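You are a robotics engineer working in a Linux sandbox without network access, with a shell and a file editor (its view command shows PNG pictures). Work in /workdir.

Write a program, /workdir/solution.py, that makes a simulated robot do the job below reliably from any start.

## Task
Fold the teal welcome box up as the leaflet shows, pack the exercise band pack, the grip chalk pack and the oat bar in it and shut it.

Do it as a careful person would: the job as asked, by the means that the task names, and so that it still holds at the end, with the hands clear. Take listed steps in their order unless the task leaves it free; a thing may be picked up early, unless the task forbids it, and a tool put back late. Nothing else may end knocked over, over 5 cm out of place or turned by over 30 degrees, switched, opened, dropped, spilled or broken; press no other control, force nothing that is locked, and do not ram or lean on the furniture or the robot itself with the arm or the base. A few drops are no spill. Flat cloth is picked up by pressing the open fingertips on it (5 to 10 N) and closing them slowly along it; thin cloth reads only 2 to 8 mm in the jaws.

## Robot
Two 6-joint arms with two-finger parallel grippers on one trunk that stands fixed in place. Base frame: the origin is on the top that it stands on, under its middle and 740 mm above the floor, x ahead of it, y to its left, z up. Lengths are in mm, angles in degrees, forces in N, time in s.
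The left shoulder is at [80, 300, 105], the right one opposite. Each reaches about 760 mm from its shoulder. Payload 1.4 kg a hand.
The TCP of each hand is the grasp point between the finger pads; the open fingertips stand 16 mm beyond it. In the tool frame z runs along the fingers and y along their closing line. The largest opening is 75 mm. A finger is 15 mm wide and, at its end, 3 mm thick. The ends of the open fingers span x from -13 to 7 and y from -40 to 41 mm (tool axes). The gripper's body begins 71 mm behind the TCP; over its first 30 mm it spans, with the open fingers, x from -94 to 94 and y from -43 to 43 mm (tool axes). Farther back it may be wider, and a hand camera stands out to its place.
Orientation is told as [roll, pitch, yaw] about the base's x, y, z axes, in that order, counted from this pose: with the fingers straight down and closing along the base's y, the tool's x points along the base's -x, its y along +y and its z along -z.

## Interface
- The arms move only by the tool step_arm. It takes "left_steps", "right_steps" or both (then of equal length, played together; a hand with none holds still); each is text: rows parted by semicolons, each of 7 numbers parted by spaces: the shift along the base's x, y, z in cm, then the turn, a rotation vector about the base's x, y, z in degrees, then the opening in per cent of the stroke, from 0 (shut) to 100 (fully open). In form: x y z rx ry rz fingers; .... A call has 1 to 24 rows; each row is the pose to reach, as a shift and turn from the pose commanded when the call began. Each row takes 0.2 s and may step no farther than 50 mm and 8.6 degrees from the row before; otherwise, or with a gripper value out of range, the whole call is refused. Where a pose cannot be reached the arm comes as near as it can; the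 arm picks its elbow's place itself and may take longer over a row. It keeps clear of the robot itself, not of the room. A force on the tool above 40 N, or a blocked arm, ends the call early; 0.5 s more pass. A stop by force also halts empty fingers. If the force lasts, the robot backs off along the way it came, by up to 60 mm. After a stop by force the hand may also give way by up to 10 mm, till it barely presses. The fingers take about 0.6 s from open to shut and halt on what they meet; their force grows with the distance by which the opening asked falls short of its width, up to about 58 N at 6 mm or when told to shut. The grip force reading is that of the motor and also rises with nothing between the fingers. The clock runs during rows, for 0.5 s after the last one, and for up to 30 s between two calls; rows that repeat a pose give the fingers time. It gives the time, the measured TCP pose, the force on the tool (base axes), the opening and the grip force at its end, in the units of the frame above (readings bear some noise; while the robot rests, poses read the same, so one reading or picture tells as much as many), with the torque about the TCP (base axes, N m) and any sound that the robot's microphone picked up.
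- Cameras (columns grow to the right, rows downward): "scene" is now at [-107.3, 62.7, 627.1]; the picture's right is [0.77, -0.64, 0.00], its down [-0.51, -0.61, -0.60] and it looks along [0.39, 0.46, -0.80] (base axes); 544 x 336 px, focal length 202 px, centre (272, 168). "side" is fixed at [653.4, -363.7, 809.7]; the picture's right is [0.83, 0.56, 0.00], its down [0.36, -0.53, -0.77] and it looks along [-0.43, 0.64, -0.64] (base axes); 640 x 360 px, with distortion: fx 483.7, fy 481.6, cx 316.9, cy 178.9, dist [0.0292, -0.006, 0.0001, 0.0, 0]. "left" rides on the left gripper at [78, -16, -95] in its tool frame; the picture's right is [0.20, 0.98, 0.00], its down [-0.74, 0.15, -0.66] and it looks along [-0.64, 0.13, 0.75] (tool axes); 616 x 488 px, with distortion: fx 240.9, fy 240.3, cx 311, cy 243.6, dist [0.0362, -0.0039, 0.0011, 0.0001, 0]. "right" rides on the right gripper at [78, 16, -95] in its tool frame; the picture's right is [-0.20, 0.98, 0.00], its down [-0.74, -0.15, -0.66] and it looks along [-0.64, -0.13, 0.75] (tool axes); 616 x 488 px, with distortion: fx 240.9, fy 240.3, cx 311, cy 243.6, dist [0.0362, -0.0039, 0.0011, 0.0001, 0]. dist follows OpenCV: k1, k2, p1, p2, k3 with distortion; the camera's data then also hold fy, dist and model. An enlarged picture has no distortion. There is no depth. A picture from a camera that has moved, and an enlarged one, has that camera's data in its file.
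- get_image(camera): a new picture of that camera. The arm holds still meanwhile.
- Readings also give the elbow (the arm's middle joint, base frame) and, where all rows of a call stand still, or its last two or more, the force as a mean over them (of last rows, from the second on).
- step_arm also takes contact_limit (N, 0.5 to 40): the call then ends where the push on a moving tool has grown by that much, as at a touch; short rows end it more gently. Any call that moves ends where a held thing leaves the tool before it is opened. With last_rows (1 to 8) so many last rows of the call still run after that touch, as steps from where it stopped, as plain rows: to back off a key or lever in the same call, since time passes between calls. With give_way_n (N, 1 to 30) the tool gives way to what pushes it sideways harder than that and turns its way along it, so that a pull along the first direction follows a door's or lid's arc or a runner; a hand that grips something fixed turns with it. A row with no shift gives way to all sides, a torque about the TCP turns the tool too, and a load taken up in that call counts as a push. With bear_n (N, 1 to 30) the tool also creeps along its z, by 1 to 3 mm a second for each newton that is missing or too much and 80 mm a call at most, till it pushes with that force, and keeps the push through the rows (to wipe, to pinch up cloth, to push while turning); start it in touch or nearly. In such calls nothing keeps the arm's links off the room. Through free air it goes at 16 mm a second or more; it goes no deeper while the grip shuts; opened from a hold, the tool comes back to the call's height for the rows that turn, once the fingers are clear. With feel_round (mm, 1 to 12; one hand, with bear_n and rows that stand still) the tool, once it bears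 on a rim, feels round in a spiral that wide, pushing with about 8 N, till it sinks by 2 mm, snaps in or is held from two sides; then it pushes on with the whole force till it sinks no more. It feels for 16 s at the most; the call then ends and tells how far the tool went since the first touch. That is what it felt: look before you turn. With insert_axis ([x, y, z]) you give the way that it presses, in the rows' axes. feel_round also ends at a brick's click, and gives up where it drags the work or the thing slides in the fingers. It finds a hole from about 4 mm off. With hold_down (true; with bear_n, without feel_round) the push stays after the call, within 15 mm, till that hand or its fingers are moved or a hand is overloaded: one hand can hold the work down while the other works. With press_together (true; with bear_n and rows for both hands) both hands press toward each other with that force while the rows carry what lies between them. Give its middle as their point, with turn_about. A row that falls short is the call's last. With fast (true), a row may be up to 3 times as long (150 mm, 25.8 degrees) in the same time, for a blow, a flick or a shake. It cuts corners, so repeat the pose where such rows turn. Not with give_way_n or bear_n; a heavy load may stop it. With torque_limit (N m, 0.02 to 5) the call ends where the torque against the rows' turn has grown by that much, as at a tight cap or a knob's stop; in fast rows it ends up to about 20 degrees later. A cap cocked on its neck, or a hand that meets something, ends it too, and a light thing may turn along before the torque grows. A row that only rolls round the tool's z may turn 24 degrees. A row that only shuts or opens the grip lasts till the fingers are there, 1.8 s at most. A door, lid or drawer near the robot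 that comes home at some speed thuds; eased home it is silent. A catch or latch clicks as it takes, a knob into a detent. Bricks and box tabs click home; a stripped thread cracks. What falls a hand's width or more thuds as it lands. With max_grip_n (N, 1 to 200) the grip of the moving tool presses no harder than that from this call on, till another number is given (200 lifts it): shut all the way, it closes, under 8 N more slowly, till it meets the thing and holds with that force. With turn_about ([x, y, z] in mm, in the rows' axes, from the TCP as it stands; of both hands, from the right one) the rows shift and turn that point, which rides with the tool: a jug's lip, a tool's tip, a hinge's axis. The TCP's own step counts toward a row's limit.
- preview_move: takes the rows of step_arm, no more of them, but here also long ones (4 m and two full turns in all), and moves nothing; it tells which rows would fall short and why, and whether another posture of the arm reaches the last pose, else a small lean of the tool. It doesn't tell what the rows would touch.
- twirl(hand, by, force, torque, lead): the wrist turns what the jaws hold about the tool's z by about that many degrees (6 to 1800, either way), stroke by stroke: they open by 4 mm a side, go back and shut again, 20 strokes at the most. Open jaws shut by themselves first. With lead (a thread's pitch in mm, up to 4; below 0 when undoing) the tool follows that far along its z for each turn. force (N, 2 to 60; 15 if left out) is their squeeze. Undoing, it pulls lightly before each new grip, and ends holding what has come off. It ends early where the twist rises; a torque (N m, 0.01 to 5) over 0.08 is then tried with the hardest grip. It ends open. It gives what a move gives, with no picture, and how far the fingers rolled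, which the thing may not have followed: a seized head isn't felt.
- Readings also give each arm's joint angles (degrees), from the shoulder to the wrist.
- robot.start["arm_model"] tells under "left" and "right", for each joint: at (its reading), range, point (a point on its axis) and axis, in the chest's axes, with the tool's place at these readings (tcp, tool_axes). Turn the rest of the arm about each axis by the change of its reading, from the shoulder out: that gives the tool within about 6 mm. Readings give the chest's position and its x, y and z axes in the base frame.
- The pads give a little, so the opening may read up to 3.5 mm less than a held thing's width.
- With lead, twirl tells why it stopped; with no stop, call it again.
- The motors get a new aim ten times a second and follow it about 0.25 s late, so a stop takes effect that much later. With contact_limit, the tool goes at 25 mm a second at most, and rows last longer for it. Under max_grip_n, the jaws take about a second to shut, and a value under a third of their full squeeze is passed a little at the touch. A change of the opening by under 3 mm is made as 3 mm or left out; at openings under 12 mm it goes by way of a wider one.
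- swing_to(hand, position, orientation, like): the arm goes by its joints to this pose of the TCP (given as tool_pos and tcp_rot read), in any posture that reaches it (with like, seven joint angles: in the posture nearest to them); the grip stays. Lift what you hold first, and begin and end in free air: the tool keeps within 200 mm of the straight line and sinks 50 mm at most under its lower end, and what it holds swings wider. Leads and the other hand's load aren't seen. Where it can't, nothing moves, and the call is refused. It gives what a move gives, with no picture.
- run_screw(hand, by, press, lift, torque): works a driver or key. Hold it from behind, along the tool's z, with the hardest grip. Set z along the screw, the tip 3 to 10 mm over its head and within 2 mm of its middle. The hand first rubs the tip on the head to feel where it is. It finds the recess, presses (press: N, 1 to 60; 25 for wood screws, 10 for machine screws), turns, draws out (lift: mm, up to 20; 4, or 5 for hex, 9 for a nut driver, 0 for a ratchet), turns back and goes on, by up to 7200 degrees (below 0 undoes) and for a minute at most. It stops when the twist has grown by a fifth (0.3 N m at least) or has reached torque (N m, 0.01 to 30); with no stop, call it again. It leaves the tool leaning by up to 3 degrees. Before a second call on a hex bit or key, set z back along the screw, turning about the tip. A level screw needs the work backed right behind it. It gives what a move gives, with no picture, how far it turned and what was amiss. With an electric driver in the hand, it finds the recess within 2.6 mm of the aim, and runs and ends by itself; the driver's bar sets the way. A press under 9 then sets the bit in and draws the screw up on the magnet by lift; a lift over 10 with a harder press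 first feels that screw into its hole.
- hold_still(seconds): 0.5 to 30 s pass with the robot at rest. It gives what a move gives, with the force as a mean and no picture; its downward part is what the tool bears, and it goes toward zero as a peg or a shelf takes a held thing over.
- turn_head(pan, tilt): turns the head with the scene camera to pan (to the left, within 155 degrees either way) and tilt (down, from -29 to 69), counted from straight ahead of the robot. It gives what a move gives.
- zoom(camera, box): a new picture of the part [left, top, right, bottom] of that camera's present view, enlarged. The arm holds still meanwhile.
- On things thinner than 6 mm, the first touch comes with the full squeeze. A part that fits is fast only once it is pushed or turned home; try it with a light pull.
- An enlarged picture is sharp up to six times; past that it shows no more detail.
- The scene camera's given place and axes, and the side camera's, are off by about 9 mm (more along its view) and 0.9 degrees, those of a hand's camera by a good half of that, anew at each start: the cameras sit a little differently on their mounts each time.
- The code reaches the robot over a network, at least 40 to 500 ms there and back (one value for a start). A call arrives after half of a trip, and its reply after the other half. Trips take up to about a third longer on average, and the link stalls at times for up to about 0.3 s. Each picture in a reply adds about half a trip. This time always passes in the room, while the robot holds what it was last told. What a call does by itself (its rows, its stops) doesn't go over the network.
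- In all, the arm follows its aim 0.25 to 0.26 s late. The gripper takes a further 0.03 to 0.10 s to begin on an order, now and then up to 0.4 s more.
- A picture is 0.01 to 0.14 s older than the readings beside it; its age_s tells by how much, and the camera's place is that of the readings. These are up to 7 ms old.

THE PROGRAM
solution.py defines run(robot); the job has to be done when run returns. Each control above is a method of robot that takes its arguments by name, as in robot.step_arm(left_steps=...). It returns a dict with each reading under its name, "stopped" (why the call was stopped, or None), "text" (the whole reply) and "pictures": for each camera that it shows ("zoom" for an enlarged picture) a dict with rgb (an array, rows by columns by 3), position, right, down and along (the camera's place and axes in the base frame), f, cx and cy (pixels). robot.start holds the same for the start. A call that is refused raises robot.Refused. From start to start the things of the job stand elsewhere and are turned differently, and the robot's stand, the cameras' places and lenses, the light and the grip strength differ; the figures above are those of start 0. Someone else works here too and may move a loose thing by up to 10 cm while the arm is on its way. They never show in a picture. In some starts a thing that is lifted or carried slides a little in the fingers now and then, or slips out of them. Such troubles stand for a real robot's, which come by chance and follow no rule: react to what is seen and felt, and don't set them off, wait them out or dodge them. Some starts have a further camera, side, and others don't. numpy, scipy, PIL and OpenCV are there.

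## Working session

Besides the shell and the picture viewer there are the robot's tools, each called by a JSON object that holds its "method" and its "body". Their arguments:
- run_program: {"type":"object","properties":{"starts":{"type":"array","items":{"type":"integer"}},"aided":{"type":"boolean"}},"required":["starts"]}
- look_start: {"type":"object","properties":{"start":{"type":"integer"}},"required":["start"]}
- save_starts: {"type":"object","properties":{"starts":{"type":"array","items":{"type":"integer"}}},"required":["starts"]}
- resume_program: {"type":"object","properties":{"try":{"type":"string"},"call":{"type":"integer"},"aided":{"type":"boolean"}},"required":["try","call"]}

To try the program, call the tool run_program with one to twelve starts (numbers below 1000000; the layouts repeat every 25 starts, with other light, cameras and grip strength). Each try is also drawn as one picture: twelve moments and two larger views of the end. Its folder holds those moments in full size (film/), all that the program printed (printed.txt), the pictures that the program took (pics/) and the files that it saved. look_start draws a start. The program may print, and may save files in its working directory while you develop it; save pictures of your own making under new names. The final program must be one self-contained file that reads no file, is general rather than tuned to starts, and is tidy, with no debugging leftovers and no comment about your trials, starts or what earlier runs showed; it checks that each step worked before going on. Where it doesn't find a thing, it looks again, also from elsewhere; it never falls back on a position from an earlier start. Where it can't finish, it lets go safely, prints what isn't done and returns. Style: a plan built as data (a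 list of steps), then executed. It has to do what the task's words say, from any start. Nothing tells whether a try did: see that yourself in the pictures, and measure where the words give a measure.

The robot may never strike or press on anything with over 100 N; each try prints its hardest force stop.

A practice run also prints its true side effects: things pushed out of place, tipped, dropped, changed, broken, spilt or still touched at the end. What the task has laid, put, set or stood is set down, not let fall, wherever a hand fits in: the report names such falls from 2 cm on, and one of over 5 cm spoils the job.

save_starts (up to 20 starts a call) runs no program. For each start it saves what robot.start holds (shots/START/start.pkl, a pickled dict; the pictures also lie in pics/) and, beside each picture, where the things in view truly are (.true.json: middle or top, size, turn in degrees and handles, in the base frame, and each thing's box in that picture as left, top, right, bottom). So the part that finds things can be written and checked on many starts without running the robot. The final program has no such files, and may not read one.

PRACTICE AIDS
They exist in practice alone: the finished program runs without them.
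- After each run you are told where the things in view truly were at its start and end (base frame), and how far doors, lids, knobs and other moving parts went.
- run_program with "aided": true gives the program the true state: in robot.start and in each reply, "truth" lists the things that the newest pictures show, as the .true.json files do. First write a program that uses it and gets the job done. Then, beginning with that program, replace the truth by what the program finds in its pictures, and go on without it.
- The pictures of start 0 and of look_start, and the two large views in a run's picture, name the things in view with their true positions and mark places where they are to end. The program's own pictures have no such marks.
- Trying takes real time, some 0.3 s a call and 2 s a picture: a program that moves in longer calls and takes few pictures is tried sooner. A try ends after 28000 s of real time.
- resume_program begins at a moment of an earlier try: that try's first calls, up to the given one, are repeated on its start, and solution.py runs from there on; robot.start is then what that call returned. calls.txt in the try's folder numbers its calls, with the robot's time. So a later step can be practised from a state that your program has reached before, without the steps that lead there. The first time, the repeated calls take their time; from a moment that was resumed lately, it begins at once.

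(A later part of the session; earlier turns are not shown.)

{"method": "run_program", "body": {"starts": [1,2,3,4,5,6,7,8,9,10,11,12], "aided": true}}

```text
start 1: the program ran to its end; ended at 590 s after 252 calls; force stops 0; side effects: none; picture: runs/064_start1/film.png
truly, at the start (base frame, mm): teal welcome box middle [198.0, 163.0, 2.0], turned 104.0 degrees; exercise band pack middle [50.0, 468.0, 17.0], turned 94.0 degrees; teal welcome box inside top [194.0, 162.0, 3.0], turned 104.0 degrees; grip chalk pack middle [140.0, 469.0, 17.0], turned 91.0 degrees; oat bar middle [225.0, 469.0, 16.0], turned 87.0 degrees; teal welcome box right front ear middle [252.0, 288.0, 2.0], turned to -0.0 degrees (shut 90.0, open 0.0); teal welcome box front wall middle [279.0, 183.0, 2.0], turned to 0.0 degrees (shut 90.0, open 0.0); teal welcome box right outer wall middle [170.0, 277.0, 2.0], turned to -0.0 degrees (shut 90.0, open 0.0); teal welcome box left front ear middle [304.0, 77.0, 2.0], turned to -0.0 degrees (shut 90.0, open 0.0); teal welcome box right wall top middle [162.0, 308.0, 2.0], turned to 0.0 degrees (shut 90.0, open 0.0); teal welcome box right inner wall middle [155.0, 339.0, 2.0], turned to 0.0 degrees (shut 90.0, open 0.0); teal welcome box left outer wall middle [227.0, 49.0, 2.0], turned to -0.0 degrees (shut 90.0, open 0.0); welcome box board middle [145.0, 469.0, 4.0], turned 90.0 degrees; teal welcome box right back ear middle [93.0, 249.0, 2.0], turned to 0.0 degrees (shut 90.0, open 0.0); teal welcome box back wall middle [118.0, 143.0, 2.0], turned to -0.0 degrees (shut 90.0, open 0.0); teal welcome box left wall top middle [234.0, 17.0, 2.0], turned to 0.0 degrees (shut 90.0, open 0.0)
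truly, at the end (base frame, mm): teal welcome box middle [277.0, -3.0, 2.0], turned -91.0 degrees; exercise band pack middle [50.0, 468.0, 17.0], turned 94.0 degrees; teal welcome box inside top [281.0, -3.0, 3.0], turned -91.0 degrees; grip chalk pack middle [140.0, 469.0, 17.0], turned 91.0 degrees; oat bar middle [225.0, 469.0, 16.0], turned 87.0 degrees; teal welcome box right inner wall middle [274.0, -184.0, 2.0], turned to -0.0 degrees (shut 90.0, open 0.0); teal welcome box left inner wall middle [280.0, 179.0, 2.0], turned to -0.0 degrees (shut 90.0, open 0.0); welcome box board middle [145.0, 469.0, 4.0], turned 90.0 degrees; teal welcome box right wall top middle [275.0, -152.0, 2.0], turned to -0.0 degrees (shut 90.0, open 0.0); teal welcome box left wall top middle [280.0, 147.0, 2.0], turned to 0.0 degrees (shut 90.0, open 0.0); teal welcome box right outer wall middle [275.0, -120.0, 2.0], turned to 0.1 degrees (shut 90.0, open 0.0); teal welcome box left outer wall middle [279.0, 115.0, 2.0], turned to 0.5 degrees (shut 90.0, open 0.0); teal welcome box right front ear middle [238.0, -85.0, 34.0], turned to 94.2 degrees (shut 90.0, open 0.0); teal welcome box left front ear middle [241.0, 82.0, 34.0], turned to 92.2 degrees (shut 90.0, open 0.0); teal welcome box right back ear middle [319.0, -86.0, 36.0], turned to 95.8 degrees (shut 90.0, open 0.0); teal welcome box right lid wing middle [374.0, -102.0, 103.0], turned to 0.2 degrees (shut 90.0, open 0.0)
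truly, parts that move: teal welcome box right front ear turns from 90 (shut) to 0 (open) degrees: -0 at the start, -8.8 to 157.9 on the way, 94.2 at the end; teal welcome box front wall turns from 90 (shut) to 0 (open) degrees: 0 at the start, 0 to 140.7 on the way, 76.3 at the end; teal welcome box right outer wall turns from 90 (shut) to 0 (open) degrees: -0 at the start, -0 to 0.2 on the way, 0.1 at the end; teal welcome box left front ear turns from 90 (shut) to 0 (open) degrees: -0 at the start, -8.8 to 154.8 on the way, 92.2 at the end; teal welcome box right wall top turns from 90 (shut) to 0 (open) degrees: 0 at the start, 0 to 0 on the way, -0 at the end; teal welcome box right inner wall turns from 90 (shut) to 0 (open) degrees: 0 at the start, 0 to 0 on the way, -0 at the end; teal welcome box left outer wall turns from 90 (shut) to 0 (open) degrees: -0 at the start, -0.6 to 0.8 on the way, 0.5 at the end; teal welcome box right back ear turns from 90 (shut) to 0 (open) degrees: 0 at the start, -0.9 to 160.3 on the way, 95.8 at the end
                                                                                                                                                                                                                                                                                                                                                                                                                                                                                                                                                                                                                                                                                                                                                                                                                                                                                                                                                                                                                                                                                                                                                                                                                                                                                                                                                                                        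                                                                                                                                                                                                                                                                                                                                                                                                                                                                                                                                                                                                                                                                                                                                                                                                                                                                          
3#178 box 307,27,2 y-93 t0  | 4#220 box 277,-2,2 y-1 t0 b | FAILED 5 fold the right ears in: the right front ear is not folded far enough | 5#252 box 277,-3,2 y-1 t0 b
box 277,-3,2 y-1 t0 bw?=66 fw?=76 lbe?=93 lfe=92 rbe=96 rfe=94 exerc [ 50. 468.  17.] y94 t0 grip  [140. 469.  17.] y91 t0 oat b [225. 469.  16.] y87 t0

start 2: the program ran to its end; ended at 833 s after 350 calls; force stops 0; side effects: none; picture: runs/064_start2/film.png
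truly, at the start (base frame, mm): teal welcome box middle [234.0, 227.0, 2.0], turned 75.0 degrees; exercise band pack middle [53.0, 546.0, 17.0], turned 121.0 degrees; teal welcome box inside top [230.0, 228.0, 3.0], turned 75.0 degrees; grip chalk pack middle [133.0, 587.0, 17.0], turned 117.0 degrees; oat bar middle [209.0, 626.0, 16.0], turned 114.0 degrees; teal welcome box right front ear middle [341.0, 310.0, 2.0], turned to -0.0 degrees (shut 90.0, open 0.0); teal welcome box front wall middle [314.0, 205.0, 2.0], turned to 0.0 degrees (shut 90.0, open 0.0); teal welcome box right outer wall middle [265.0, 340.0, 2.0], turned to -0.0 degrees (shut 90.0, open 0.0); teal welcome box right wall top middle [274.0, 372.0, 2.0], turned to 0.0 degrees (shut 90.0, open 0.0); teal welcome box right inner wall middle [282.0, 402.0, 2.0], turned to 0.0 degrees (shut 90.0, open 0.0); teal welcome box right back ear middle [184.0, 353.0, 2.0], turned to 0.0 degrees (shut 90.0, open 0.0); teal welcome box left front ear middle [284.0, 101.0, 2.0], turned to -0.0 degrees (shut 90.0, open 0.0); teal welcome box back wall middle [154.0, 249.0, 2.0], turned to -0.0 degrees (shut 90.0, open 0.0); teal welcome box left outer wall middle [203.0, 114.0, 2.0], turned to -0.0 degrees (shut 90.0, open 0.0); teal welcome box left wall top middle [194.0, 82.0, 2.0], turned to 0.0 degrees (shut 90.0, open 0.0); teal welcome box right lid wing middle [101.0, 365.0, 2.0], turned to 0.0 degrees (shut 90.0, open 0.0)
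truly, at the end (base frame, mm): teal welcome box middle [269.0, 2.0, 2.0], turned -91.0 degrees; exercise band pack middle [53.0, 546.0, 17.0], turned 121.0 degrees; teal welcome box inside top [273.0, 2.0, 3.0], turned -91.0 degrees; grip chalk pack middle [133.0, 587.0, 17.0], turned 117.0 degrees; oat bar middle [209.0, 626.0, 16.0], turned 114.0 degrees; teal welcome box right inner wall middle [266.0, -179.0, 2.0], turned to 0.0 degrees (shut 90.0, open 0.0); teal welcome box right wall top middle [267.0, -148.0, 2.0], turned to 0.0 degrees (shut 90.0, open 0.0); teal welcome box right outer wall middle [267.0, -115.0, 2.0], turned to 0.5 degrees (shut 90.0, open 0.0); teal welcome box left wall top middle [271.0, 88.0, 61.0], turned to 70.0 degrees (shut 90.0, open 0.0); teal welcome box left front ear middle [238.0, 88.0, 32.0], turned to 89.4 degrees (shut 90.0, open 0.0); teal welcome box left outer wall middle [271.0, 91.0, 31.0], turned to 89.7 degrees (shut 90.0, open 0.0); teal welcome box right lid wing middle [331.0, -97.0, 112.0], turned to 0.1 degrees (shut 90.0, open 0.0); teal welcome box left lid wing middle [335.0, 99.0, 112.0], turned to 0.1 degrees (shut 90.0, open 0.0); teal welcome box right front ear middle [234.0, -80.0, 32.0], turned to 93.9 degrees (shut 90.0, open 0.0); teal welcome box left inner wall middle [271.0, 83.0, 33.0], turned to 107.0 degrees (shut 90.0, open 0.0); teal welcome box left back ear middle [304.0, 87.0, 31.0], turned to 89.5 degrees (shut 90.0, open 0.0)
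truly, parts that move: teal welcome box right front ear turns from 90 (shut) to 0 (open) degrees: -0 at the start, -8.4 to 157.7 on the way, 93.9 at the end; teal welcome box front wall turns from 90 (shut) to 0 (open) degrees: 0 at the start, 0 to 140.4 on the way, 83.8 at the end; teal welcome box right outer wall turns from 90 (shut) to 0 (open) degrees: -0 at the start, -0 to 0.7 on the way, 0.5 at the end; teal welcome box right wall top turns from 90 (shut) to 0 (open) degrees: 0 at the start, 0 to 0 on the way, 0 at the end; teal welcome box right inner wall turns from 90 (shut) to 0 (open) degrees: 0 at the start, 0 to 0 on the way, 0 at the end; teal welcome box right back ear turns from 90 (shut) to 0 (open) degrees: 0 at the start, 0 to 159.3 on the way, 94.9 at the end; teal welcome box left front ear turns from 90 (shut) to 0 (open) degrees: -0 at the start, -8.4 to 155 on the way, 89.4 at the end; teal welcome box back wall turns from 90 (shut) to 0 (open) degrees: -0 at the start, -0 to 133.6 on the way, 84.8 at the end
                                                                                                                                                                                                                                                                                                                                                                                                                                                                                                                                                                                                                                                                                                                                                                                                                                                                                                                                                                                                                                                                                                                                                                                                                                                                                                                                                                                                    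                                                                                                                                                                                                                                                                                                                                                                                                                                                                                                                                                                                                                                                                                                                                                                                                                                          
4#228 box 277,0,2 y0 t0 bw? | 5#258 box 277,0,2 y0 t0 bw? | FAILED 6 roll the left wall over: the side wall's tabs did not click home | 6#350 box 269,2,2 y-1 t0 bw
box 269,2,2 y-1 t0 bw?=85 fw?=84 lbe=90 lfe=89 liw=107 low=90 lwt=70 rbe?=95 rfe=94 exerc [ 53. 546.  17.] y121 t0 grip  [133. 587.  17.] y117 t0 oat b [209. 626.  16.] y114 t0

start 3: the program ran to its end; ended at 1464 s after 603 calls; force stops 0; side effects: none; picture: runs/064_start3/film.png
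truly, at the start (base frame, mm): teal welcome box middle [229.0, 235.0, 2.0], turned 101.0 degrees; exercise band pack middle [30.0, 503.0, 17.0], turned 116.0 degrees; teal welcome box inside top [225.0, 234.0, 3.0], turned 101.0 degrees; grip chalk pack middle [113.0, 537.0, 17.0], turned 112.0 degrees; oat bar middle [192.0, 569.0, 16.0], turned 109.0 degrees; teal welcome box front wall middle [310.0, 251.0, 2.0], turned to 0.0 degrees (shut 90.0, open 0.0); teal welcome box right front ear middle [288.0, 358.0, 2.0], turned to -0.0 degrees (shut 90.0, open 0.0); teal welcome box left front ear middle [330.0, 144.0, 2.0], turned to -0.0 degrees (shut 90.0, open 0.0); teal welcome box right outer wall middle [206.0, 351.0, 2.0], turned to -0.0 degrees (shut 90.0, open 0.0); teal welcome box right wall top middle [200.0, 382.0, 2.0], turned to 0.0 degrees (shut 90.0, open 0.0); teal welcome box left outer wall middle [252.0, 120.0, 2.0], turned to -0.0 degrees (shut 90.0, open 0.0); teal welcome box right inner wall middle [194.0, 413.0, 2.0], turned to 0.0 degrees (shut 90.0, open 0.0); teal welcome box left wall top middle [258.0, 88.0, 2.0], turned to 0.0 degrees (shut 90.0, open 0.0); teal welcome box back wall middle [148.0, 219.0, 2.0], turned to -0.0 degrees (shut 90.0, open 0.0); teal welcome box left inner wall middle [264.0, 57.0, 2.0], turned to 0.0 degrees (shut 90.0, open 0.0); teal welcome box right back ear middle [128.0, 326.0, 2.0], turned to 0.0 degrees (shut 90.0, open 0.0)
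truly, at the end (base frame, mm): teal welcome box middle [238.0, 0.0, 2.0], turned -96.0 degrees; exercise band pack middle [240.0, -3.0, 12.0], turned -97.0 degrees; teal welcome box inside top [242.0, 0.0, 3.0], turned -96.0 degrees; grip chalk pack middle [242.0, 0.0, 29.0], turned -96.0 degrees; oat bar middle [239.0, 1.0, 45.0], turned -97.0 degrees; welcome box board middle [118.0, 539.0, 4.0], turned 112.0 degrees; teal welcome box left wall top middle [246.0, 85.0, 60.0], turned to 88.2 degrees (shut 90.0, open 0.0); teal welcome box right wall top middle [229.0, -85.0, 60.0], turned to 88.2 degrees (shut 90.0, open 0.0); teal welcome box left outer wall middle [246.0, 88.0, 31.0], turned to 89.5 degrees (shut 90.0, open 0.0); teal welcome box right outer wall middle [229.0, -88.0, 31.0], turned to 89.5 degrees (shut 90.0, open 0.0); teal welcome box left front ear middle [216.0, 88.0, 29.0], turned to 89.5 degrees (shut 90.0, open 0.0); teal welcome box right back ear middle [259.0, -87.0, 29.0], turned to 89.7 degrees (shut 90.0, open 0.0); teal welcome box left inner wall middle [246.0, 81.0, 31.0], turned to 91.1 degrees (shut 90.0, open 0.0); teal welcome box right inner wall middle [230.0, -81.0, 31.0], turned to 91.1 degrees (shut 90.0, open 0.0); teal welcome box left back ear middle [276.0, 82.0, 29.0], turned to 89.5 degrees (shut 90.0, open 0.0); teal welcome box right front ear middle [199.0, -82.0, 29.0], turned to 89.6 degrees (shut 90.0, open 0.0)
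truly, parts that move: teal welcome box front wall turns from 90 (shut) to 0 (open) degrees: 0 at the start, 0 to 140.3 on the way, 89.4 at the end; teal welcome box right front ear turns from 90 (shut) to 0 (open) degrees: -0 at the start, -8.1 to 158.5 on the way, 89.6 at the end; teal welcome box left front ear turns from 90 (shut) to 0 (open) degrees: -0 at the start, -8.1 to 154.3 on the way, 89.5 at the end; teal welcome box right outer wall turns from 90 (shut) to 0 (open) degrees: -0 at the start, -0 to 90.5 on the way, 89.5 at the end; teal welcome box right wall top turns from 90 (shut) to 0 (open) degrees: 0 at the start, 0 to 98.4 on the way, 88.2 at the end; teal welcome box left outer wall turns from 90 (shut) to 0 (open) degrees: -0 at the start, -0.4 to 90.5 on the way, 89.5 at the end; teal welcome box right inner wall turns from 90 (shut) to 0 (open) degrees: 0 at the start, 0 to 108.2 on the way, 91.1 at the end; teal welcome box left wall top turns from 90 (shut) to 0 (open) degrees: 0 at the start, -0.1 to 91.7 on the way, 88.2 at the end
                                                                                                                                                                                                                                                                                                                                                                                                                                                                                                                                                                                                                                                                                                                                                                                                                                                                                                                                                                                                                                                                                                                                                                                                                                                                                                                                                                           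                                                                                                                                                                                                                                                                                                                                                                                                                                                                                                                                                                                                                                                                                                                                                                                                                                                           
11#494 box 248,-2,2 y-1 t0 b | 12#542 box 237,1,2 y-5 t0 bw | 13#559 box 237,-1,2 y-5 t0 b | 14#603 box 238,0,2 y-6 t0 bw
box 238,0,2 y-6 t0 bw?=91 fw?=89 lbe=90 lfe=90 liw=91 llw?=103 low=90 lwt=88 l?=92 rbe=90 rfe=90 riw=91 rlw?=103 row=90 rwt=88 tf?=88 exerc [240.  -3.  12.] y-97 t0 grip  [242.   0.  29.] y-96 t0 oat b [239.   1.  45.] y-97 t0

start 4: the program ran to its end; ended at 724 s after 339 calls; force stops 0; side effects: none; picture: runs/064_start4/film.png
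truly, at the start (base frame, mm): teal welcome box middle [201.0, 206.0, 2.0], turned 94.0 degrees; exercise band pack middle [58.0, 532.0, 17.0], turned 112.0 degrees; teal welcome box inside top [197.0, 206.0, 3.0], turned 94.0 degrees; grip chalk pack middle [143.0, 560.0, 17.0], turned 108.0 degrees; oat bar middle [224.0, 586.0, 16.0], turned 105.0 degrees; teal welcome box right front ear middle [275.0, 320.0, 2.0], turned to -0.0 degrees (shut 90.0, open 0.0); teal welcome box front wall middle [283.0, 212.0, 2.0], turned to 0.0 degrees (shut 90.0, open 0.0); teal welcome box right outer wall middle [193.0, 323.0, 2.0], turned to -0.0 degrees (shut 90.0, open 0.0); teal welcome box right wall top middle [191.0, 356.0, 2.0], turned to 0.0 degrees (shut 90.0, open 0.0); teal welcome box left front ear middle [289.0, 103.0, 2.0], turned to -0.0 degrees (shut 90.0, open 0.0); teal welcome box right inner wall middle [189.0, 387.0, 2.0], turned to 0.0 degrees (shut 90.0, open 0.0); teal welcome box left outer wall middle [209.0, 89.0, 2.0], turned to -0.0 degrees (shut 90.0, open 0.0); teal welcome box right back ear middle [112.0, 309.0, 2.0], turned to 0.0 degrees (shut 90.0, open 0.0); teal welcome box back wall middle [118.0, 201.0, 2.0], turned to -0.0 degrees (shut 90.0, open 0.0); teal welcome box left wall top middle [211.0, 57.0, 2.0], turned to 0.0 degrees (shut 90.0, open 0.0); teal welcome box left inner wall middle [213.0, 25.0, 2.0], turned to 0.0 degrees (shut 90.0, open 0.0)
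truly, at the end (base frame, mm): teal welcome box middle [273.0, 4.0, 2.0], turned -91.0 degrees; exercise band pack middle [58.0, 532.0, 17.0], turned 112.0 degrees; teal welcome box inside top [277.0, 4.0, 3.0], turned -91.0 degrees; grip chalk pack middle [143.0, 560.0, 17.0], turned 108.0 degrees; oat bar middle [224.0, 586.0, 16.0], turned 105.0 degrees; teal welcome box right inner wall middle [269.0, -177.0, 2.0], turned to 0.0 degrees (shut 90.0, open 0.0); teal welcome box right wall top middle [269.0, -146.0, 2.0], turned to -0.0 degrees (shut 90.0, open 0.0); teal welcome box right outer wall middle [270.0, -113.0, 2.0], turned to 0.5 degrees (shut 90.0, open 0.0); welcome box board middle [148.0, 561.0, 4.0], turned 108.0 degrees; teal welcome box left front ear middle [242.0, 90.0, 32.0], turned to 89.4 degrees (shut 90.0, open 0.0); teal welcome box left wall top middle [275.0, 89.0, 61.0], turned to 70.0 degrees (shut 90.0, open 0.0); teal welcome box left outer wall middle [275.0, 93.0, 31.0], turned to 89.7 degrees (shut 90.0, open 0.0); teal welcome box right front ear middle [237.0, -79.0, 32.0], turned to 93.1 degrees (shut 90.0, open 0.0); teal welcome box right lid wing middle [339.0, -96.0, 112.0], turned to 0.1 degrees (shut 90.0, open 0.0); teal welcome box left inner wall middle [275.0, 85.0, 33.0], turned to 107.2 degrees (shut 90.0, open 0.0); teal welcome box left lid wing middle [344.0, 101.0, 112.0], turned to 0.1 degrees (shut 90.0, open 0.0)
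truly, parts that move: teal welcome box right front ear turns from 90 (shut) to 0 (open) degrees: -0 at the start, -7.9 to 158.2 on the way, 93.1 at the end; teal welcome box front wall turns from 90 (shut) to 0 (open) degrees: 0 at the start, 0 to 140.3 on the way, 83.5 at the end; teal welcome box right outer wall turns from 90 (shut) to 0 (open) degrees: -0 at the start, -0 to 0.5 on the way, 0.5 at the end; teal welcome box right wall top turns from 90 (shut) to 0 (open) degrees: 0 at the start, 0 to 0 on the way, -0 at the end; teal welcome box left front ear turns from 90 (shut) to 0 (open) degrees: -0 at the start, -7.9 to 155.3 on the way, 89.4 at the end; teal welcome box right inner wall turns from 90 (shut) to 0 (open) degrees: 0 at the start, 0 to 0 on the way, 0 at the end; teal welcome box left outer wall turns from 90 (shut) to 0 (open) degrees: -0 at the start, -0.6 to 90.5 on the way, 89.7 at the end; teal welcome box right back ear turns from 90 (shut) to 0 (open) degrees: 0 at the start, 0 to 160 on the way, 95.4 at the end
                                                                                                                                                                                                                                                                                                                                                                                                                                                                                                                                                                                                                                                                                                                                                                                                                                                                                                                                                                                                                                                                                                                                                                                                                                                                                                                                                                                            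                                                                                                                                                                                                                                                                                                                                                                                                                                                                                                                                                                                                                                                                                                                                                                                                                                                 
4#215 box 277,2,2 y0 t0 bw? | 5#245 box 277,1,2 y0 t0 bw? | FAILED 6 roll the left wall over: the side wall's tabs did not click home | 6#339 box 273,4,2 y-1 t0 bw
box 273,4,2 y-1 t0 bw?=82 fw?=84 lbe?=89 lfe=89 liw=107 low=90 lwt=70 rbe?=95 rfe=93 exerc [ 58. 532.  17.] y112 t0 grip  [143. 560.  17.] y108 t0 oat b [224. 586.  16.] y105 t0

start 5: the program ran to its end; ended at 151 s after 70 calls; force stops 0; side effects: none; picture: runs/064_start5/film.png
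truly, at the start (base frame, mm): teal welcome box middle [226.0, 240.0, 2.0], turned 105.0 degrees; exercise band pack middle [10.0, 559.0, 17.0], turned 103.0 degrees; teal welcome box inside top [222.0, 239.0, 3.0], turned 105.0 degrees; grip chalk pack middle [99.0, 573.0, 17.0], turned 99.0 degrees; oat bar middle [183.0, 587.0, 16.0], turned 96.0 degrees; teal welcome box front wall middle [305.0, 262.0, 2.0], turned to 0.0 degrees (shut 90.0, open 0.0); teal welcome box right front ear middle [275.0, 366.0, 2.0], turned to -0.0 degrees (shut 90.0, open 0.0); teal welcome box left front ear middle [333.0, 157.0, 2.0], turned to -0.0 degrees (shut 90.0, open 0.0); teal welcome box right outer wall middle [194.0, 353.0, 2.0], turned to -0.0 degrees (shut 90.0, open 0.0); teal welcome box left outer wall middle [257.0, 126.0, 2.0], turned to -0.0 degrees (shut 90.0, open 0.0); teal welcome box right wall top middle [186.0, 384.0, 2.0], turned to 0.0 degrees (shut 90.0, open 0.0); teal welcome box left wall top middle [265.0, 95.0, 2.0], turned to 0.0 degrees (shut 90.0, open 0.0); teal welcome box right inner wall middle [177.0, 415.0, 2.0], turned to 0.0 degrees (shut 90.0, open 0.0); teal welcome box left inner wall middle [274.0, 65.0, 2.0], turned to 0.0 degrees (shut 90.0, open 0.0); teal welcome box back wall middle [145.0, 218.0, 2.0], turned to -0.0 degrees (shut 90.0, open 0.0); teal welcome box right back ear middle [118.0, 323.0, 2.0], turned to 0.0 degrees (shut 90.0, open 0.0)
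truly, at the end (base frame, mm): teal welcome box middle [258.0, 34.0, 2.0], turned 171.0 degrees; exercise band pack middle [10.0, 559.0, 17.0], turned 103.0 degrees; teal welcome box inside top [258.0, 30.0, 3.0], turned 171.0 degrees; grip chalk pack middle [99.0, 573.0, 17.0], turned 99.0 degrees; oat bar middle [183.0, 587.0, 16.0], turned 96.0 degrees; teal welcome box tuck flap middle [222.0, -205.0, 2.0], turned to 0.4 degrees (shut 90.0, open 0.0); teal welcome box lid middle [234.0, -128.0, 2.0], turned to 0.0 degrees (shut 90.0, open 0.0); teal welcome box left lid wing middle [331.0, -144.0, 2.0], turned to 0.2 degrees (shut 90.0, open 0.0); teal welcome box right front ear middle [163.0, 131.0, 2.0], turned to 0.3 degrees (shut 90.0, open 0.0); teal welcome box front wall middle [271.0, 116.0, 2.0], turned to 0.0 degrees (shut 90.0, open 0.0); teal welcome box right lid wing middle [137.0, -114.0, 2.0], turned to 0.3 degrees (shut 90.0, open 0.0); teal welcome box left front ear middle [378.0, 99.0, 2.0], turned to 0.5 degrees (shut 90.0, open 0.0); welcome box board middle [104.0, 574.0, 4.0], turned 99.0 degrees; teal welcome box back wall middle [246.0, -48.0, 2.0], turned to -0.1 degrees (shut 90.0, open 0.0); teal welcome box left back ear middle [354.0, -63.0, 2.0], turned to 0.4 degrees (shut 90.0, open 0.0); teal welcome box right outer wall middle [142.0, 52.0, 2.0], turned to 0.0 degrees (shut 90.0, open 0.0)
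truly, parts that move: teal welcome box front wall turns from 90 (shut) to 0 (open) degrees: 0 at the start, 0 to 0 on the way, 0 at the end; teal welcome box right front ear turns from 90 (shut) to 0 (open) degrees: -0 at the start, -0 to 0.3 on the way, 0.3 at the end; teal welcome box left front ear turns from 90 (shut) to 0 (open) degrees: -0 at the start, -0 to 0.5 on the way, 0.5 at the end; teal welcome box right outer wall turns from 90 (shut) to 0 (open) degrees: -0 at the start, -0 to -0 on the way, 0 at the end; teal welcome box left outer wall turns from 90 (shut) to 0 (open) degrees: -0 at the start, -0 to 0.1 on the way, -0 at the end; teal welcome box right wall top turns from 90 (shut) to 0 (open) degrees: 0 at the start, 0 to 0 on the way, 0 at the end; teal welcome box left wall top turns from 90 (shut) to 0 (open) degrees: 0 at the start, 0 to 0.1 on the way, 0 at the end; teal welcome box right inner wall turns from 90 (shut) to 0 (open) degrees: 0 at the start, 0 to 0 on the way, 0 at the end
                                                                                                                                                                                                                                                                                                                                                                                                                                                                                                                                                                                                                                                                                                                                                                                                                                                                                                                                                                                                                                                                                                                                                                                                                                                                                                                                                                                                                          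                                                                                                                                                                                                                                                                                                                                                                                                                                                                                                                                                                                                                                                                                                                                                                                                                                                                                                       
0#1 box 226,240,2 y-165 t | FAILED 1 measure the left arm on the flat box: the flat box moved while it was measured | 1#70 box 258,34,2 y-99 t0 
box 258,34,2 y-99 t0  exerc [ 10. 559.  17.] y103 t0 grip  [ 99. 573.  17.] y99 t0 oat b [183. 587.  16.] y96 t0

start 6: the program ran to its end; ended at 701 s after 328 calls; force stops 0; side effects: none; picture: runs/064_start6/film.png
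truly, at the start (base frame, mm): teal welcome box middle [237.0, 194.0, 2.0], turned 80.0 degrees; exercise band pack middle [33.0, 522.0, 17.0], turned 105.0 degrees; teal welcome box inside top [233.0, 195.0, 3.0], turned 80.0 degrees; grip chalk pack middle [121.0, 539.0, 17.0], turned 101.0 degrees; oat bar middle [205.0, 555.0, 16.0], turned 98.0 degrees; teal welcome box right front ear middle [336.0, 287.0, 2.0], turned to -0.0 degrees (shut 90.0, open 0.0); teal welcome box front wall middle [319.0, 180.0, 2.0], turned to -0.0 degrees (shut 90.0, open 0.0); teal welcome box right outer wall middle [257.0, 310.0, 2.0], turned to -0.0 degrees (shut 90.0, open 0.0); teal welcome box right wall top middle [263.0, 342.0, 2.0], turned to 0.0 degrees (shut 90.0, open 0.0); teal welcome box right inner wall middle [268.0, 373.0, 2.0], turned to 0.0 degrees (shut 90.0, open 0.0); teal welcome box right back ear middle [176.0, 315.0, 2.0], turned to 0.0 degrees (shut 90.0, open 0.0); teal welcome box left front ear middle [299.0, 73.0, 2.0], turned to -0.0 degrees (shut 90.0, open 0.0); teal welcome box back wall middle [155.0, 209.0, 2.0], turned to -0.0 degrees (shut 90.0, open 0.0); teal welcome box left outer wall middle [217.0, 79.0, 2.0], turned to -0.0 degrees (shut 90.0, open 0.0); teal welcome box left wall top middle [212.0, 47.0, 2.0], turned to 0.0 degrees (shut 90.0, open 0.0); teal welcome box right lid wing middle [92.0, 320.0, 2.0], turned to 0.0 degrees (shut 90.0, open 0.0)
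truly, at the end (base frame, mm): teal welcome box middle [271.0, 1.0, 2.0], turned -91.0 degrees; exercise band pack middle [33.0, 522.0, 17.0], turned 105.0 degrees; teal welcome box inside top [275.0, 1.0, 3.0], turned -91.0 degrees; grip chalk pack middle [121.0, 539.0, 17.0], turned 101.0 degrees; oat bar middle [205.0, 555.0, 16.0], turned 98.0 degrees; teal welcome box left front ear middle [239.0, 86.0, 32.0], turned to 89.5 degrees (shut 90.0, open 0.0); teal welcome box left wall top middle [272.0, 86.0, 60.0], turned to 77.4 degrees (shut 90.0, open 0.0); teal welcome box left inner wall middle [272.0, 82.0, 33.0], turned to 101.7 degrees (shut 90.0, open 0.0); teal welcome box left outer wall middle [272.0, 89.0, 31.0], turned to 89.6 degrees (shut 90.0, open 0.0); teal welcome box front wall middle [214.0, 2.0, 30.0], turned to 83.6 degrees (shut 90.0, open 0.0); teal welcome box left back ear middle [304.0, 86.0, 31.0], turned to 89.5 degrees (shut 90.0, open 0.0); teal welcome box left lid wing middle [332.0, 98.0, 112.0], turned to 0.1 degrees (shut 90.0, open 0.0); teal welcome box lid middle [331.0, 0.0, 112.0], turned to 1.3 degrees (shut 90.0, open 0.0); teal welcome box back wall middle [327.0, 0.0, 31.0], turned to 86.6 degrees (shut 90.0, open 0.0); teal welcome box right inner wall middle [269.0, -181.0, 2.0], turned to 0.0 degrees (shut 90.0, open 0.0); teal welcome box right front ear middle [237.0, -82.0, 32.0], turned to 94.7 degrees (shut 90.0, open 0.0)
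truly, parts that move: teal welcome box right front ear turns from 90 (shut) to 0 (open) degrees: -0 at the start, -7.9 to 158.9 on the way, 94.7 at the end; teal welcome box front wall turns from 90 (shut) to 0 (open) degrees: -0 at the start, -0 to 140.3 on the way, 83.6 at the end; teal welcome box right outer wall turns from 90 (shut) to 0 (open) degrees: -0 at the start, -0 to 0.7 on the way, 0.5 at the end; teal welcome box right wall top turns from 90 (shut) to 0 (open) degrees: 0 at the start, 0 to 0.1 on the way, 0 at the end; teal welcome box right inner wall turns from 90 (shut) to 0 (open) degrees: 0 at the start, 0 to 0.1 on the way, 0 at the end; teal welcome box right back ear turns from 90 (shut) to 0 (open) degrees: 0 at the start, 0 to 160.7 on the way, 95.8 at the end; teal welcome box left front ear turns from 90 (shut) to 0 (open) degrees: -0 at the start, -7.9 to 155.3 on the way, 89.5 at the end; teal welcome box back wall turns from 90 (shut) to 0 (open) degrees: -0 at the start, -0.1 to 133.7 on the way, 86.6 at the end
                                                                                                                                                                                                                                                                                                                                                                                                                                                                                                                                                                                                                                                                                                                                                                                                                                                                                                                                                                                                                                                                                                                                                                                                                                                                                                                                                                                          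                                                                                                                                                                                                                                                                                                                                                                                                                                                                                                                                                                                                                                                                                                                                                                                                                                                        
4#218 box 277,-2,2 y0 t0 bw | 5#252 box 277,-3,2 y0 t0 bw | FAILED 6 roll the left wall over: the left wall is not folded far enough | 6#328 box 271,1,2 y-1 t0 bw
box 271,1,2 y-1 t0 bw=87 fw=84 lbe=90 lfe=90 liw=102 low=90 lwt=77 rbe?=96 rfe=95 exerc [ 33. 522.  17.] y105 t0 grip  [121. 539.  17.] y101 t0 oat b [205. 555.  16.] y98 t0

start 7: the program ran to its end; ended at 1351 s after 585 calls; force stops 0; side effects: none; picture: runs/064_start7/film.png
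truly, at the start (base frame, mm): teal welcome box middle [203.0, 163.0, 2.0], turned 90.0 degrees; exercise band pack middle [30.0, 480.0, 17.0], turned 93.0 degrees; teal welcome box inside top [199.0, 163.0, 3.0], turned 90.0 degrees; grip chalk pack middle [120.0, 479.0, 17.0], turned 89.0 degrees; oat bar middle [205.0, 478.0, 16.0], turned 86.0 degrees; teal welcome box right front ear middle [285.0, 271.0, 2.0], turned to -0.0 degrees (shut 90.0, open 0.0); teal welcome box front wall middle [286.0, 163.0, 2.0], turned to 0.0 degrees (shut 90.0, open 0.0); teal welcome box right outer wall middle [203.0, 280.0, 2.0], turned to -0.0 degrees (shut 90.0, open 0.0); teal welcome box right wall top middle [203.0, 313.0, 2.0], turned to 0.0 degrees (shut 90.0, open 0.0); teal welcome box right inner wall middle [204.0, 345.0, 2.0], turned to 0.0 degrees (shut 90.0, open 0.0); teal welcome box left front ear middle [285.0, 54.0, 2.0], turned to -0.0 degrees (shut 90.0, open 0.0); teal welcome box right back ear middle [122.0, 272.0, 2.0], turned to 0.0 degrees (shut 90.0, open 0.0); teal welcome box back wall middle [120.0, 163.0, 2.0], turned to -0.0 degrees (shut 90.0, open 0.0); teal welcome box left outer wall middle [203.0, 45.0, 2.0], turned to -0.0 degrees (shut 90.0, open 0.0); welcome box board middle [125.0, 479.0, 4.0], turned 89.0 degrees; teal welcome box left inner wall middle [203.0, -19.0, 2.0], turned to 0.0 degrees (shut 90.0, open 0.0)
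truly, at the end (base frame, mm): teal welcome box middle [250.0, -2.0, 2.0], turned -90.0 degrees; exercise band pack middle [251.0, -6.0, 12.0], turned -90.0 degrees; teal welcome box inside top [254.0, -2.0, 3.0], turned -90.0 degrees; grip chalk pack middle [253.0, -2.0, 29.0], turned -89.0 degrees; oat bar middle [253.0, -4.0, 45.0], turned -90.0 degrees; welcome box board middle [125.0, 479.0, 4.0], turned 89.0 degrees; teal welcome box right wall top middle [250.0, -87.0, 60.0], turned to 88.2 degrees (shut 90.0, open 0.0); teal welcome box right outer wall middle [250.0, -90.0, 31.0], turned to 89.5 degrees (shut 90.0, open 0.0); teal welcome box left wall top middle [250.0, 83.0, 60.0], turned to 89.1 degrees (shut 90.0, open 0.0); teal welcome box right front ear middle [220.0, -87.0, 29.0], turned to 89.7 degrees (shut 90.0, open 0.0); teal welcome box left outer wall middle [250.0, 87.0, 31.0], turned to 89.5 degrees (shut 90.0, open 0.0); teal welcome box right inner wall middle [250.0, -83.0, 31.0], turned to 91.0 degrees (shut 90.0, open 0.0); teal welcome box left front ear middle [220.0, 83.0, 29.0], turned to 89.5 degrees (shut 90.0, open 0.0); teal welcome box right back ear middle [280.0, -87.0, 29.0], turned to 89.5 degrees (shut 90.0, open 0.0); teal welcome box right lid wing middle [251.0, -76.0, 81.0], turned to 96.5 degrees (shut 90.0, open 0.0); teal welcome box left inner wall middle [250.0, 80.0, 31.0], turned to 90.2 degrees (shut 90.0, open 0.0)
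truly, parts that move: teal welcome box right front ear turns from 90 (shut) to 0 (open) degrees: -0 at the start, -8.2 to 158.8 on the way, 89.7 at the end; teal welcome box front wall turns from 90 (shut) to 0 (open) degrees: 0 at the start, 0 to 140.4 on the way, 90 at the end; teal welcome box right outer wall turns from 90 (shut) to 0 (open) degrees: -0 at the start, -0 to 90.5 on the way, 89.5 at the end; teal welcome box right wall top turns from 90 (shut) to 0 (open) degrees: 0 at the start, 0 to 99 on the way, 88.2 at the end; teal welcome box right inner wall turns from 90 (shut) to 0 (open) degrees: 0 at the start, 0 to 108 on the way, 91 at the end; teal welcome box left front ear turns from 90 (shut) to 0 (open) degrees: -0 at the start, -8.2 to 154.3 on the way, 89.5 at the end; teal welcome box right back ear turns from 90 (shut) to 0 (open) degrees: 0 at the start, 0 to 161.2 on the way, 89.5 at the end; teal welcome box back wall turns from 90 (shut) to 0 (open) degrees: -0 at the start, -0.1 to 133.9 on the way, 90.7 at the end
                                                                                                                                                                                                                                                                                                                                                                                                                                                                                                                                                                                                                                                                                                                                                                                                                                                                                                                                                                                                                                                                                                                                                                                                                                                                                                                                                                                         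                                                                                                                                                                                                                                                                                                                                                                                                                                                                                                                                                                                                                                                                                                                                                                                                                                               
11#480 box 251,2,2 y0 t0 bw= | 12#527 box 249,1,2 y0 t0 bw? | 13#541 box 250,-2,2 y0 t0 bw | 14#585 box 250,-2,2 y0 t0 bw
box 250,-2,2 y0 t0 bw?=91 fw?=90 lbe?=90 lfe=90 liw=90 llw?=97 low=90 lwt=89 l?=45 rbe=90 rfe=90 riw=91 rlw=96 row=90 rwt=88 tf?=77 exerc [251.  -6.  12.] y-90 t0 grip  [253.  -2.  29.] y-89 t0 oat b [253.  -4.  45.] y-90 t0

start 8: the program ran to its end; ended at 1297 s after 616 calls; force stops 0; side effects: none; picture: runs/064_start8/film.png
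truly, at the start (base frame, mm): teal welcome box middle [196.0, 227.0, 2.0], turned 74.0 degrees; exercise band pack middle [52.0, 501.0, 17.0], turned 110.0 degrees; teal welcome box inside top [192.0, 228.0, 3.0], turned 74.0 degrees; grip chalk pack middle [138.0, 526.0, 17.0], turned 106.0 degrees; oat bar middle [220.0, 549.0, 16.0], turned 103.0 degrees; teal welcome box right front ear middle [305.0, 308.0, 2.0], turned to -0.0 degrees (shut 90.0, open 0.0); teal welcome box front wall middle [275.0, 203.0, 2.0], turned to 0.0 degrees (shut 90.0, open 0.0); teal welcome box right outer wall middle [229.0, 339.0, 2.0], turned to -0.0 degrees (shut 90.0, open 0.0); teal welcome box right wall top middle [238.0, 370.0, 2.0], turned to 0.0 degrees (shut 90.0, open 0.0); teal welcome box right inner wall middle [247.0, 401.0, 2.0], turned to 0.0 degrees (shut 90.0, open 0.0); teal welcome box left front ear middle [243.0, 99.0, 2.0], turned to -0.0 degrees (shut 90.0, open 0.0); teal welcome box right back ear middle [148.0, 354.0, 2.0], turned to 0.0 degrees (shut 90.0, open 0.0); teal welcome box back wall middle [116.0, 250.0, 2.0], turned to -0.0 degrees (shut 90.0, open 0.0); teal welcome box left outer wall middle [162.0, 114.0, 2.0], turned to -0.0 degrees (shut 90.0, open 0.0); teal welcome box left wall top middle [153.0, 83.0, 2.0], turned to 0.0 degrees (shut 90.0, open 0.0); teal welcome box right lid wing middle [65.0, 368.0, 2.0], turned to 0.0 degrees (shut 90.0, open 0.0)
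truly, at the end (base frame, mm): teal welcome box middle [249.0, -7.0, 2.0], turned -92.0 degrees; exercise band pack middle [248.0, -9.0, 12.0], turned -91.0 degrees; teal welcome box inside top [253.0, -7.0, 3.0], turned -92.0 degrees; grip chalk pack middle [248.0, -9.0, 29.0], turned -91.0 degrees; oat bar middle [249.0, -11.0, 45.0], turned -91.0 degrees; welcome box board middle [143.0, 527.0, 4.0], turned 106.0 degrees; teal welcome box right wall top middle [246.0, -92.0, 60.0], turned to 88.8 degrees (shut 90.0, open 0.0); teal welcome box right outer wall middle [246.0, -96.0, 31.0], turned to 89.5 degrees (shut 90.0, open 0.0); teal welcome box right back ear middle [275.0, -93.0, 29.0], turned to 89.7 degrees (shut 90.0, open 0.0); teal welcome box left wall top middle [252.0, 78.0, 60.0], turned to 87.1 degrees (shut 90.0, open 0.0); teal welcome box left outer wall middle [252.0, 81.0, 31.0], turned to 89.5 degrees (shut 90.0, open 0.0); teal welcome box right front ear middle [215.0, -91.0, 29.0], turned to 89.8 degrees (shut 90.0, open 0.0); teal welcome box right inner wall middle [246.0, -88.0, 31.0], turned to 90.5 degrees (shut 90.0, open 0.0); teal welcome box left front ear middle [222.0, 79.0, 29.0], turned to 89.5 degrees (shut 90.0, open 0.0); teal welcome box right lid wing middle [247.0, -82.0, 36.0], turned to 95.7 degrees (shut 90.0, open 0.0); teal welcome box left inner wall middle [252.0, 74.0, 31.0], turned to 92.2 degrees (shut 90.0, open 0.0)
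truly, parts that move: teal welcome box right front ear turns from 90 (shut) to 0 (open) degrees: -0 at the start, -8.4 to 157.1 on the way, 89.8 at the end; teal welcome box front wall turns from 90 (shut) to 0 (open) degrees: 0 at the start, -0.2 to 140.5 on the way, 89.2 at the end; teal welcome box right outer wall turns from 90 (shut) to 0 (open) degrees: -0 at the start, -0 to 90.5 on the way, 89.5 at the end; teal welcome box right wall top turns from 90 (shut) to 0 (open) degrees: 0 at the start, 0 to 98.4 on the way, 88.8 at the end; teal welcome box right inner wall turns from 90 (shut) to 0 (open) degrees: 0 at the start, 0 to 106.7 on the way, 90.5 at the end; teal welcome box left front ear turns from 90 (shut) to 0 (open) degrees: -0 at the start, -8.4 to 157.6 on the way, 89.5 at the end; teal welcome box right back ear turns from 90 (shut) to 0 (open) degrees: 0 at the start, 0 to 158.8 on the way, 89.7 at the end; teal welcome box back wall turns from 90 (shut) to 0 (open) degrees: -0 at the start, -0.2 to 133.6 on the way, 91.2 at the end
                                                                                                                                                                                                                                                                                                                                                                                                                                                                                                                                                                                                                                                                                                                                                                                                                                                                                                                                                                                                                                                                                                                                                                                                                                                                                                                                                                              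                                                                                                                                                                                                                                                                                                                                                                                                                                                                                                                                                                                                                                                                                                                                                                                                                                                         
11#512 box 245,0,2 y0 t0 bw= | 12#556 box 240,-2,2 y1 t0 bw | 13#573 box 243,-6,2 y1 t0 bw | 14#616 box 249,-7,2 y-2 t0 b
box 249,-7,2 y-2 t0 bw?=91 fw?=89 lbe?=90 lfe=90 liw=92 llw?=99 low=90 lwt=87 l?=91 rbe=90 rfe=90 riw=90 rlw=96 row=90 rwt=89 tf?=88 exerc [248.  -9.  12.] y-91 t0 grip  [248.  -9.  29.] y-91 t0 oat b [249. -11.  45.] y-91 t0

start 9: the program ran to its end; ended at 736 s after 349 calls; force stops 0; side effects: none; picture: runs/064_start9/film.png
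truly, at the start (base frame, mm): teal welcome box middle [243.0, 197.0, 2.0], turned 80.0 degrees; exercise band pack middle [21.0, 606.0, 17.0], turned 76.0 degrees; teal welcome box inside top [239.0, 198.0, 3.0], turned 80.0 degrees; grip chalk pack middle [106.0, 578.0, 17.0], turned 72.0 degrees; oat bar middle [187.0, 552.0, 16.0], turned 69.0 degrees; teal welcome box right front ear middle [342.0, 290.0, 2.0], turned to -0.0 degrees (shut 90.0, open 0.0); teal welcome box front wall middle [324.0, 183.0, 2.0], turned to -0.0 degrees (shut 90.0, open 0.0); teal welcome box right outer wall middle [263.0, 313.0, 2.0], turned to -0.0 degrees (shut 90.0, open 0.0); teal welcome box right wall top middle [269.0, 345.0, 2.0], turned to 0.0 degrees (shut 90.0, open 0.0); teal welcome box right inner wall middle [275.0, 376.0, 2.0], turned to 0.0 degrees (shut 90.0, open 0.0); teal welcome box right back ear middle [181.0, 318.0, 2.0], turned to 0.0 degrees (shut 90.0, open 0.0); teal welcome box left front ear middle [304.0, 76.0, 2.0], turned to -0.0 degrees (shut 90.0, open 0.0); teal welcome box back wall middle [161.0, 212.0, 2.0], turned to -0.0 degrees (shut 90.0, open 0.0); teal welcome box left outer wall middle [222.0, 82.0, 2.0], turned to -0.0 degrees (shut 90.0, open 0.0); teal welcome box right lid wing middle [98.0, 323.0, 2.0], turned to 0.0 degrees (shut 90.0, open 0.0); teal welcome box left wall top middle [217.0, 50.0, 2.0], turned to 0.0 degrees (shut 90.0, open 0.0)
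truly, at the end (base frame, mm): teal welcome box middle [270.0, 5.0, 2.0], turned -90.0 degrees; exercise band pack middle [21.0, 606.0, 17.0], turned 76.0 degrees; teal welcome box inside top [274.0, 5.0, 3.0], turned -90.0 degrees; grip chalk pack middle [106.0, 578.0, 17.0], turned 72.0 degrees; oat bar middle [187.0, 552.0, 16.0], turned 69.0 degrees; teal welcome box right inner wall middle [270.0, -177.0, 3.0], turned to 0.1 degrees (shut 90.0, open 0.0); teal welcome box right wall top middle [270.0, -145.0, 2.0], turned to 0.1 degrees (shut 90.0, open 0.0); teal welcome box right outer wall middle [270.0, -113.0, 2.0], turned to 0.7 degrees (shut 90.0, open 0.0); teal welcome box left wall top middle [270.0, 90.0, 61.0], turned to 69.8 degrees (shut 90.0, open 0.0); teal welcome box left outer wall middle [270.0, 93.0, 31.0], turned to 89.8 degrees (shut 90.0, open 0.0); teal welcome box left front ear middle [237.0, 90.0, 32.0], turned to 89.5 degrees (shut 90.0, open 0.0); teal welcome box left lid wing middle [332.0, 103.0, 112.0], turned to 0.1 degrees (shut 90.0, open 0.0); teal welcome box left inner wall middle [270.0, 86.0, 33.0], turned to 108.5 degrees (shut 90.0, open 0.0); teal welcome box right lid wing middle [332.0, -94.0, 112.0], turned to -0.2 degrees (shut 90.0, open 0.0); teal welcome box left back ear middle [303.0, 90.0, 31.0], turned to 89.5 degrees (shut 90.0, open 0.0); teal welcome box right front ear middle [236.0, -79.0, 32.0], turned to 93.2 degrees (shut 90.0, open 0.0)
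truly, parts that move: teal welcome box right front ear turns from 90 (shut) to 0 (open) degrees: -0 at the start, -7.9 to 156.6 on the way, 93.2 at the end; teal welcome box front wall turns from 90 (shut) to 0 (open) degrees: -0 at the start, -0 to 140.3 on the way, 83.7 at the end; teal welcome box right outer wall turns from 90 (shut) to 0 (open) degrees: -0 at the start, -0.1 to 0.8 on the way, 0.7 at the end; teal welcome box right wall top turns from 90 (shut) to 0 (open) degrees: 0 at the start, 0 to 0.1 on the way, 0.1 at the end; teal welcome box right inner wall turns from 90 (shut) to 0 (open) degrees: 0 at the start, 0 to 0.1 on the way, 0.1 at the end; teal welcome box right back ear turns from 90 (shut) to 0 (open) degrees: 0 at the start, 0 to 159.8 on the way, 95.2 at the end; teal welcome box left front ear turns from 90 (shut) to 0 (open) degrees: -0 at the start, -7.9 to 156.4 on the way, 89.5 at the end; teal welcome box back wall turns from 90 (shut) to 0 (open) degrees: -0 at the start, -0.1 to 133.4 on the way, 85.5 at the end
                                                                                                                                                                                                                                                                                                                                                                                                                                                                                                                                                                                                                                                                                                                                                                                                                                                                                                                                                                                                                                                                                                                                                                                                                                                                                                                                                                                    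                                                                                                                                                                                                                                                                                                                                                                                                                                                                                                                                                                                                                                                                                                                                                                                                                                                              
4#227 box 279,0,2 y0 t0 bw? | 5#258 box 279,0,2 y0 t0 bw? | FAILED 6 roll the left wall over: the side wall's tabs did not click home | 6#349 box 270,5,2 y0 t0 bw?
box 270,5,2 y0 t0 bw?=86 fw?=84 lbe=90 lfe=90 liw=108 low=90 lwt=70 rbe?=95 rfe=93 exerc [ 21. 606.  17.] y76 t0 grip  [106. 578.  17.] y72 t0 oat b [187. 552.  16.] y69 t0

start 10: the program ran to its end; ended at 1221 s after 591 calls; force stops 0; side effects: none; picture: runs/064_start10/film.png
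truly, at the start (base frame, mm): teal welcome box middle [178.0, 208.0, 2.0], turned 90.0 degrees; exercise band pack middle [49.0, 518.0, 17.0], turned 102.0 degrees; teal welcome box inside top [174.0, 208.0, 3.0], turned 90.0 degrees; grip chalk pack middle [138.0, 531.0, 17.0], turned 99.0 degrees; oat bar middle [222.0, 543.0, 16.0], turned 95.0 degrees; teal welcome box right front ear middle [259.0, 317.0, 2.0], turned to -0.0 degrees (shut 90.0, open 0.0); teal welcome box front wall middle [261.0, 208.0, 2.0], turned to 0.0 degrees (shut 90.0, open 0.0); teal welcome box right outer wall middle [178.0, 325.0, 2.0], turned to -0.0 degrees (shut 90.0, open 0.0); teal welcome box right wall top middle [178.0, 358.0, 2.0], turned to 0.0 degrees (shut 90.0, open 0.0); teal welcome box left front ear middle [260.0, 100.0, 2.0], turned to -0.0 degrees (shut 90.0, open 0.0); teal welcome box right inner wall middle [178.0, 390.0, 2.0], turned to 0.0 degrees (shut 90.0, open 0.0); teal welcome box left outer wall middle [179.0, 90.0, 2.0], turned to -0.0 degrees (shut 90.0, open 0.0); teal welcome box right back ear middle [96.0, 316.0, 2.0], turned to 0.0 degrees (shut 90.0, open 0.0); teal welcome box back wall middle [95.0, 208.0, 2.0], turned to -0.0 degrees (shut 90.0, open 0.0); teal welcome box left wall top middle [179.0, 58.0, 2.0], turned to 0.0 degrees (shut 90.0, open 0.0); teal welcome box left inner wall middle [179.0, 26.0, 2.0], turned to 0.0 degrees (shut 90.0, open 0.0)
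truly, at the end (base frame, mm): teal welcome box middle [252.0, 0.0, 2.0], turned -90.0 degrees; exercise band pack middle [254.0, 0.0, 12.0], turned -91.0 degrees; teal welcome box inside top [256.0, 0.0, 3.0], turned -90.0 degrees; grip chalk pack middle [254.0, -1.0, 29.0], turned -90.0 degrees; oat bar middle [254.0, 3.0, 45.0], turned -91.0 degrees; welcome box board middle [142.0, 532.0, 4.0], turned 98.0 degrees; teal welcome box right wall top middle [252.0, -85.0, 60.0], turned to 88.9 degrees (shut 90.0, open 0.0); teal welcome box right outer wall middle [252.0, -88.0, 31.0], turned to 89.5 degrees (shut 90.0, open 0.0); teal welcome box right front ear middle [221.0, -85.0, 29.0], turned to 89.6 degrees (shut 90.0, open 0.0); teal welcome box left wall top middle [252.0, 86.0, 60.0], turned to 86.8 degrees (shut 90.0, open 0.0); teal welcome box left outer wall middle [252.0, 89.0, 31.0], turned to 89.5 degrees (shut 90.0, open 0.0); teal welcome box right inner wall middle [252.0, -81.0, 31.0], turned to 90.4 degrees (shut 90.0, open 0.0); teal welcome box right back ear middle [281.0, -85.0, 29.0], turned to 89.7 degrees (shut 90.0, open 0.0); teal welcome box left front ear middle [222.0, 86.0, 29.0], turned to 89.5 degrees (shut 90.0, open 0.0); teal welcome box right lid wing middle [252.0, -75.0, 36.0], turned to 95.6 degrees (shut 90.0, open 0.0); teal welcome box left inner wall middle [252.0, 82.0, 31.0], turned to 92.5 degrees (shut 90.0, open 0.0)
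truly, parts that move: teal welcome box right front ear turns from 90 (shut) to 0 (open) degrees: -0 at the start, -7.9 to 158.5 on the way, 89.6 at the end; teal welcome box front wall turns from 90 (shut) to 0 (open) degrees: 0 at the start, 0 to 140.3 on the way, 89.2 at the end; teal welcome box right outer wall turns from 90 (shut) to 0 (open) degrees: -0 at the start, -0 to 90.6 on the way, 89.5 at the end; teal welcome box right wall top turns from 90 (shut) to 0 (open) degrees: 0 at the start, 0 to 98.1 on the way, 88.9 at the end; teal welcome box left front ear turns from 90 (shut) to 0 (open) degrees: -0 at the start, -7.9 to 152.2 on the way, 89.5 at the end; teal welcome box right inner wall turns from 90 (shut) to 0 (open) degrees: 0 at the start, 0 to 108.2 on the way, 90.4 at the end; teal welcome box left outer wall turns from 90 (shut) to 0 (open) degrees: -0 at the start, -0.6 to 90.5 on the way, 89.5 at the end; teal welcome box right back ear turns from 90 (shut) to 0 (open) degrees: 0 at the start, 0 to 161.2 on the way, 89.7 at the end
                                                                                                                                                                                                                                                                                                                                                                                                                                                                                                                                                                                                                                                                                                                                                                                                                                                                                                                                                                                                                                                                                                                                                                                                                                                                                                                                                                            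                                                                                                                                                                                                                                                                                                                                                                                                                                                                                                                                                                                                                                                                                                                                                                                                                                                             
11#490 box 254,0,2 y1 t0 bw= | 12#534 box 252,0,2 y1 t0 bw? | 13#548 box 252,-1,2 y0 t0 bw | 14#591 box 252,0,2 y0 t0 bw?
box 252,0,2 y0 t0 bw?=91 fw?=89 lbe?=90 lfe=90 liw=92 llw?=99 low=90 lwt=87 l?=91 rbe=90 rfe=90 riw=90 rlw=96 row=90 rwt=89 tf?=88 exerc [254.   0.  12.] y-91 t0 grip  [254.  -1.  29.] y-90 t0 oat b [254.   3.  45.] y-91 t0

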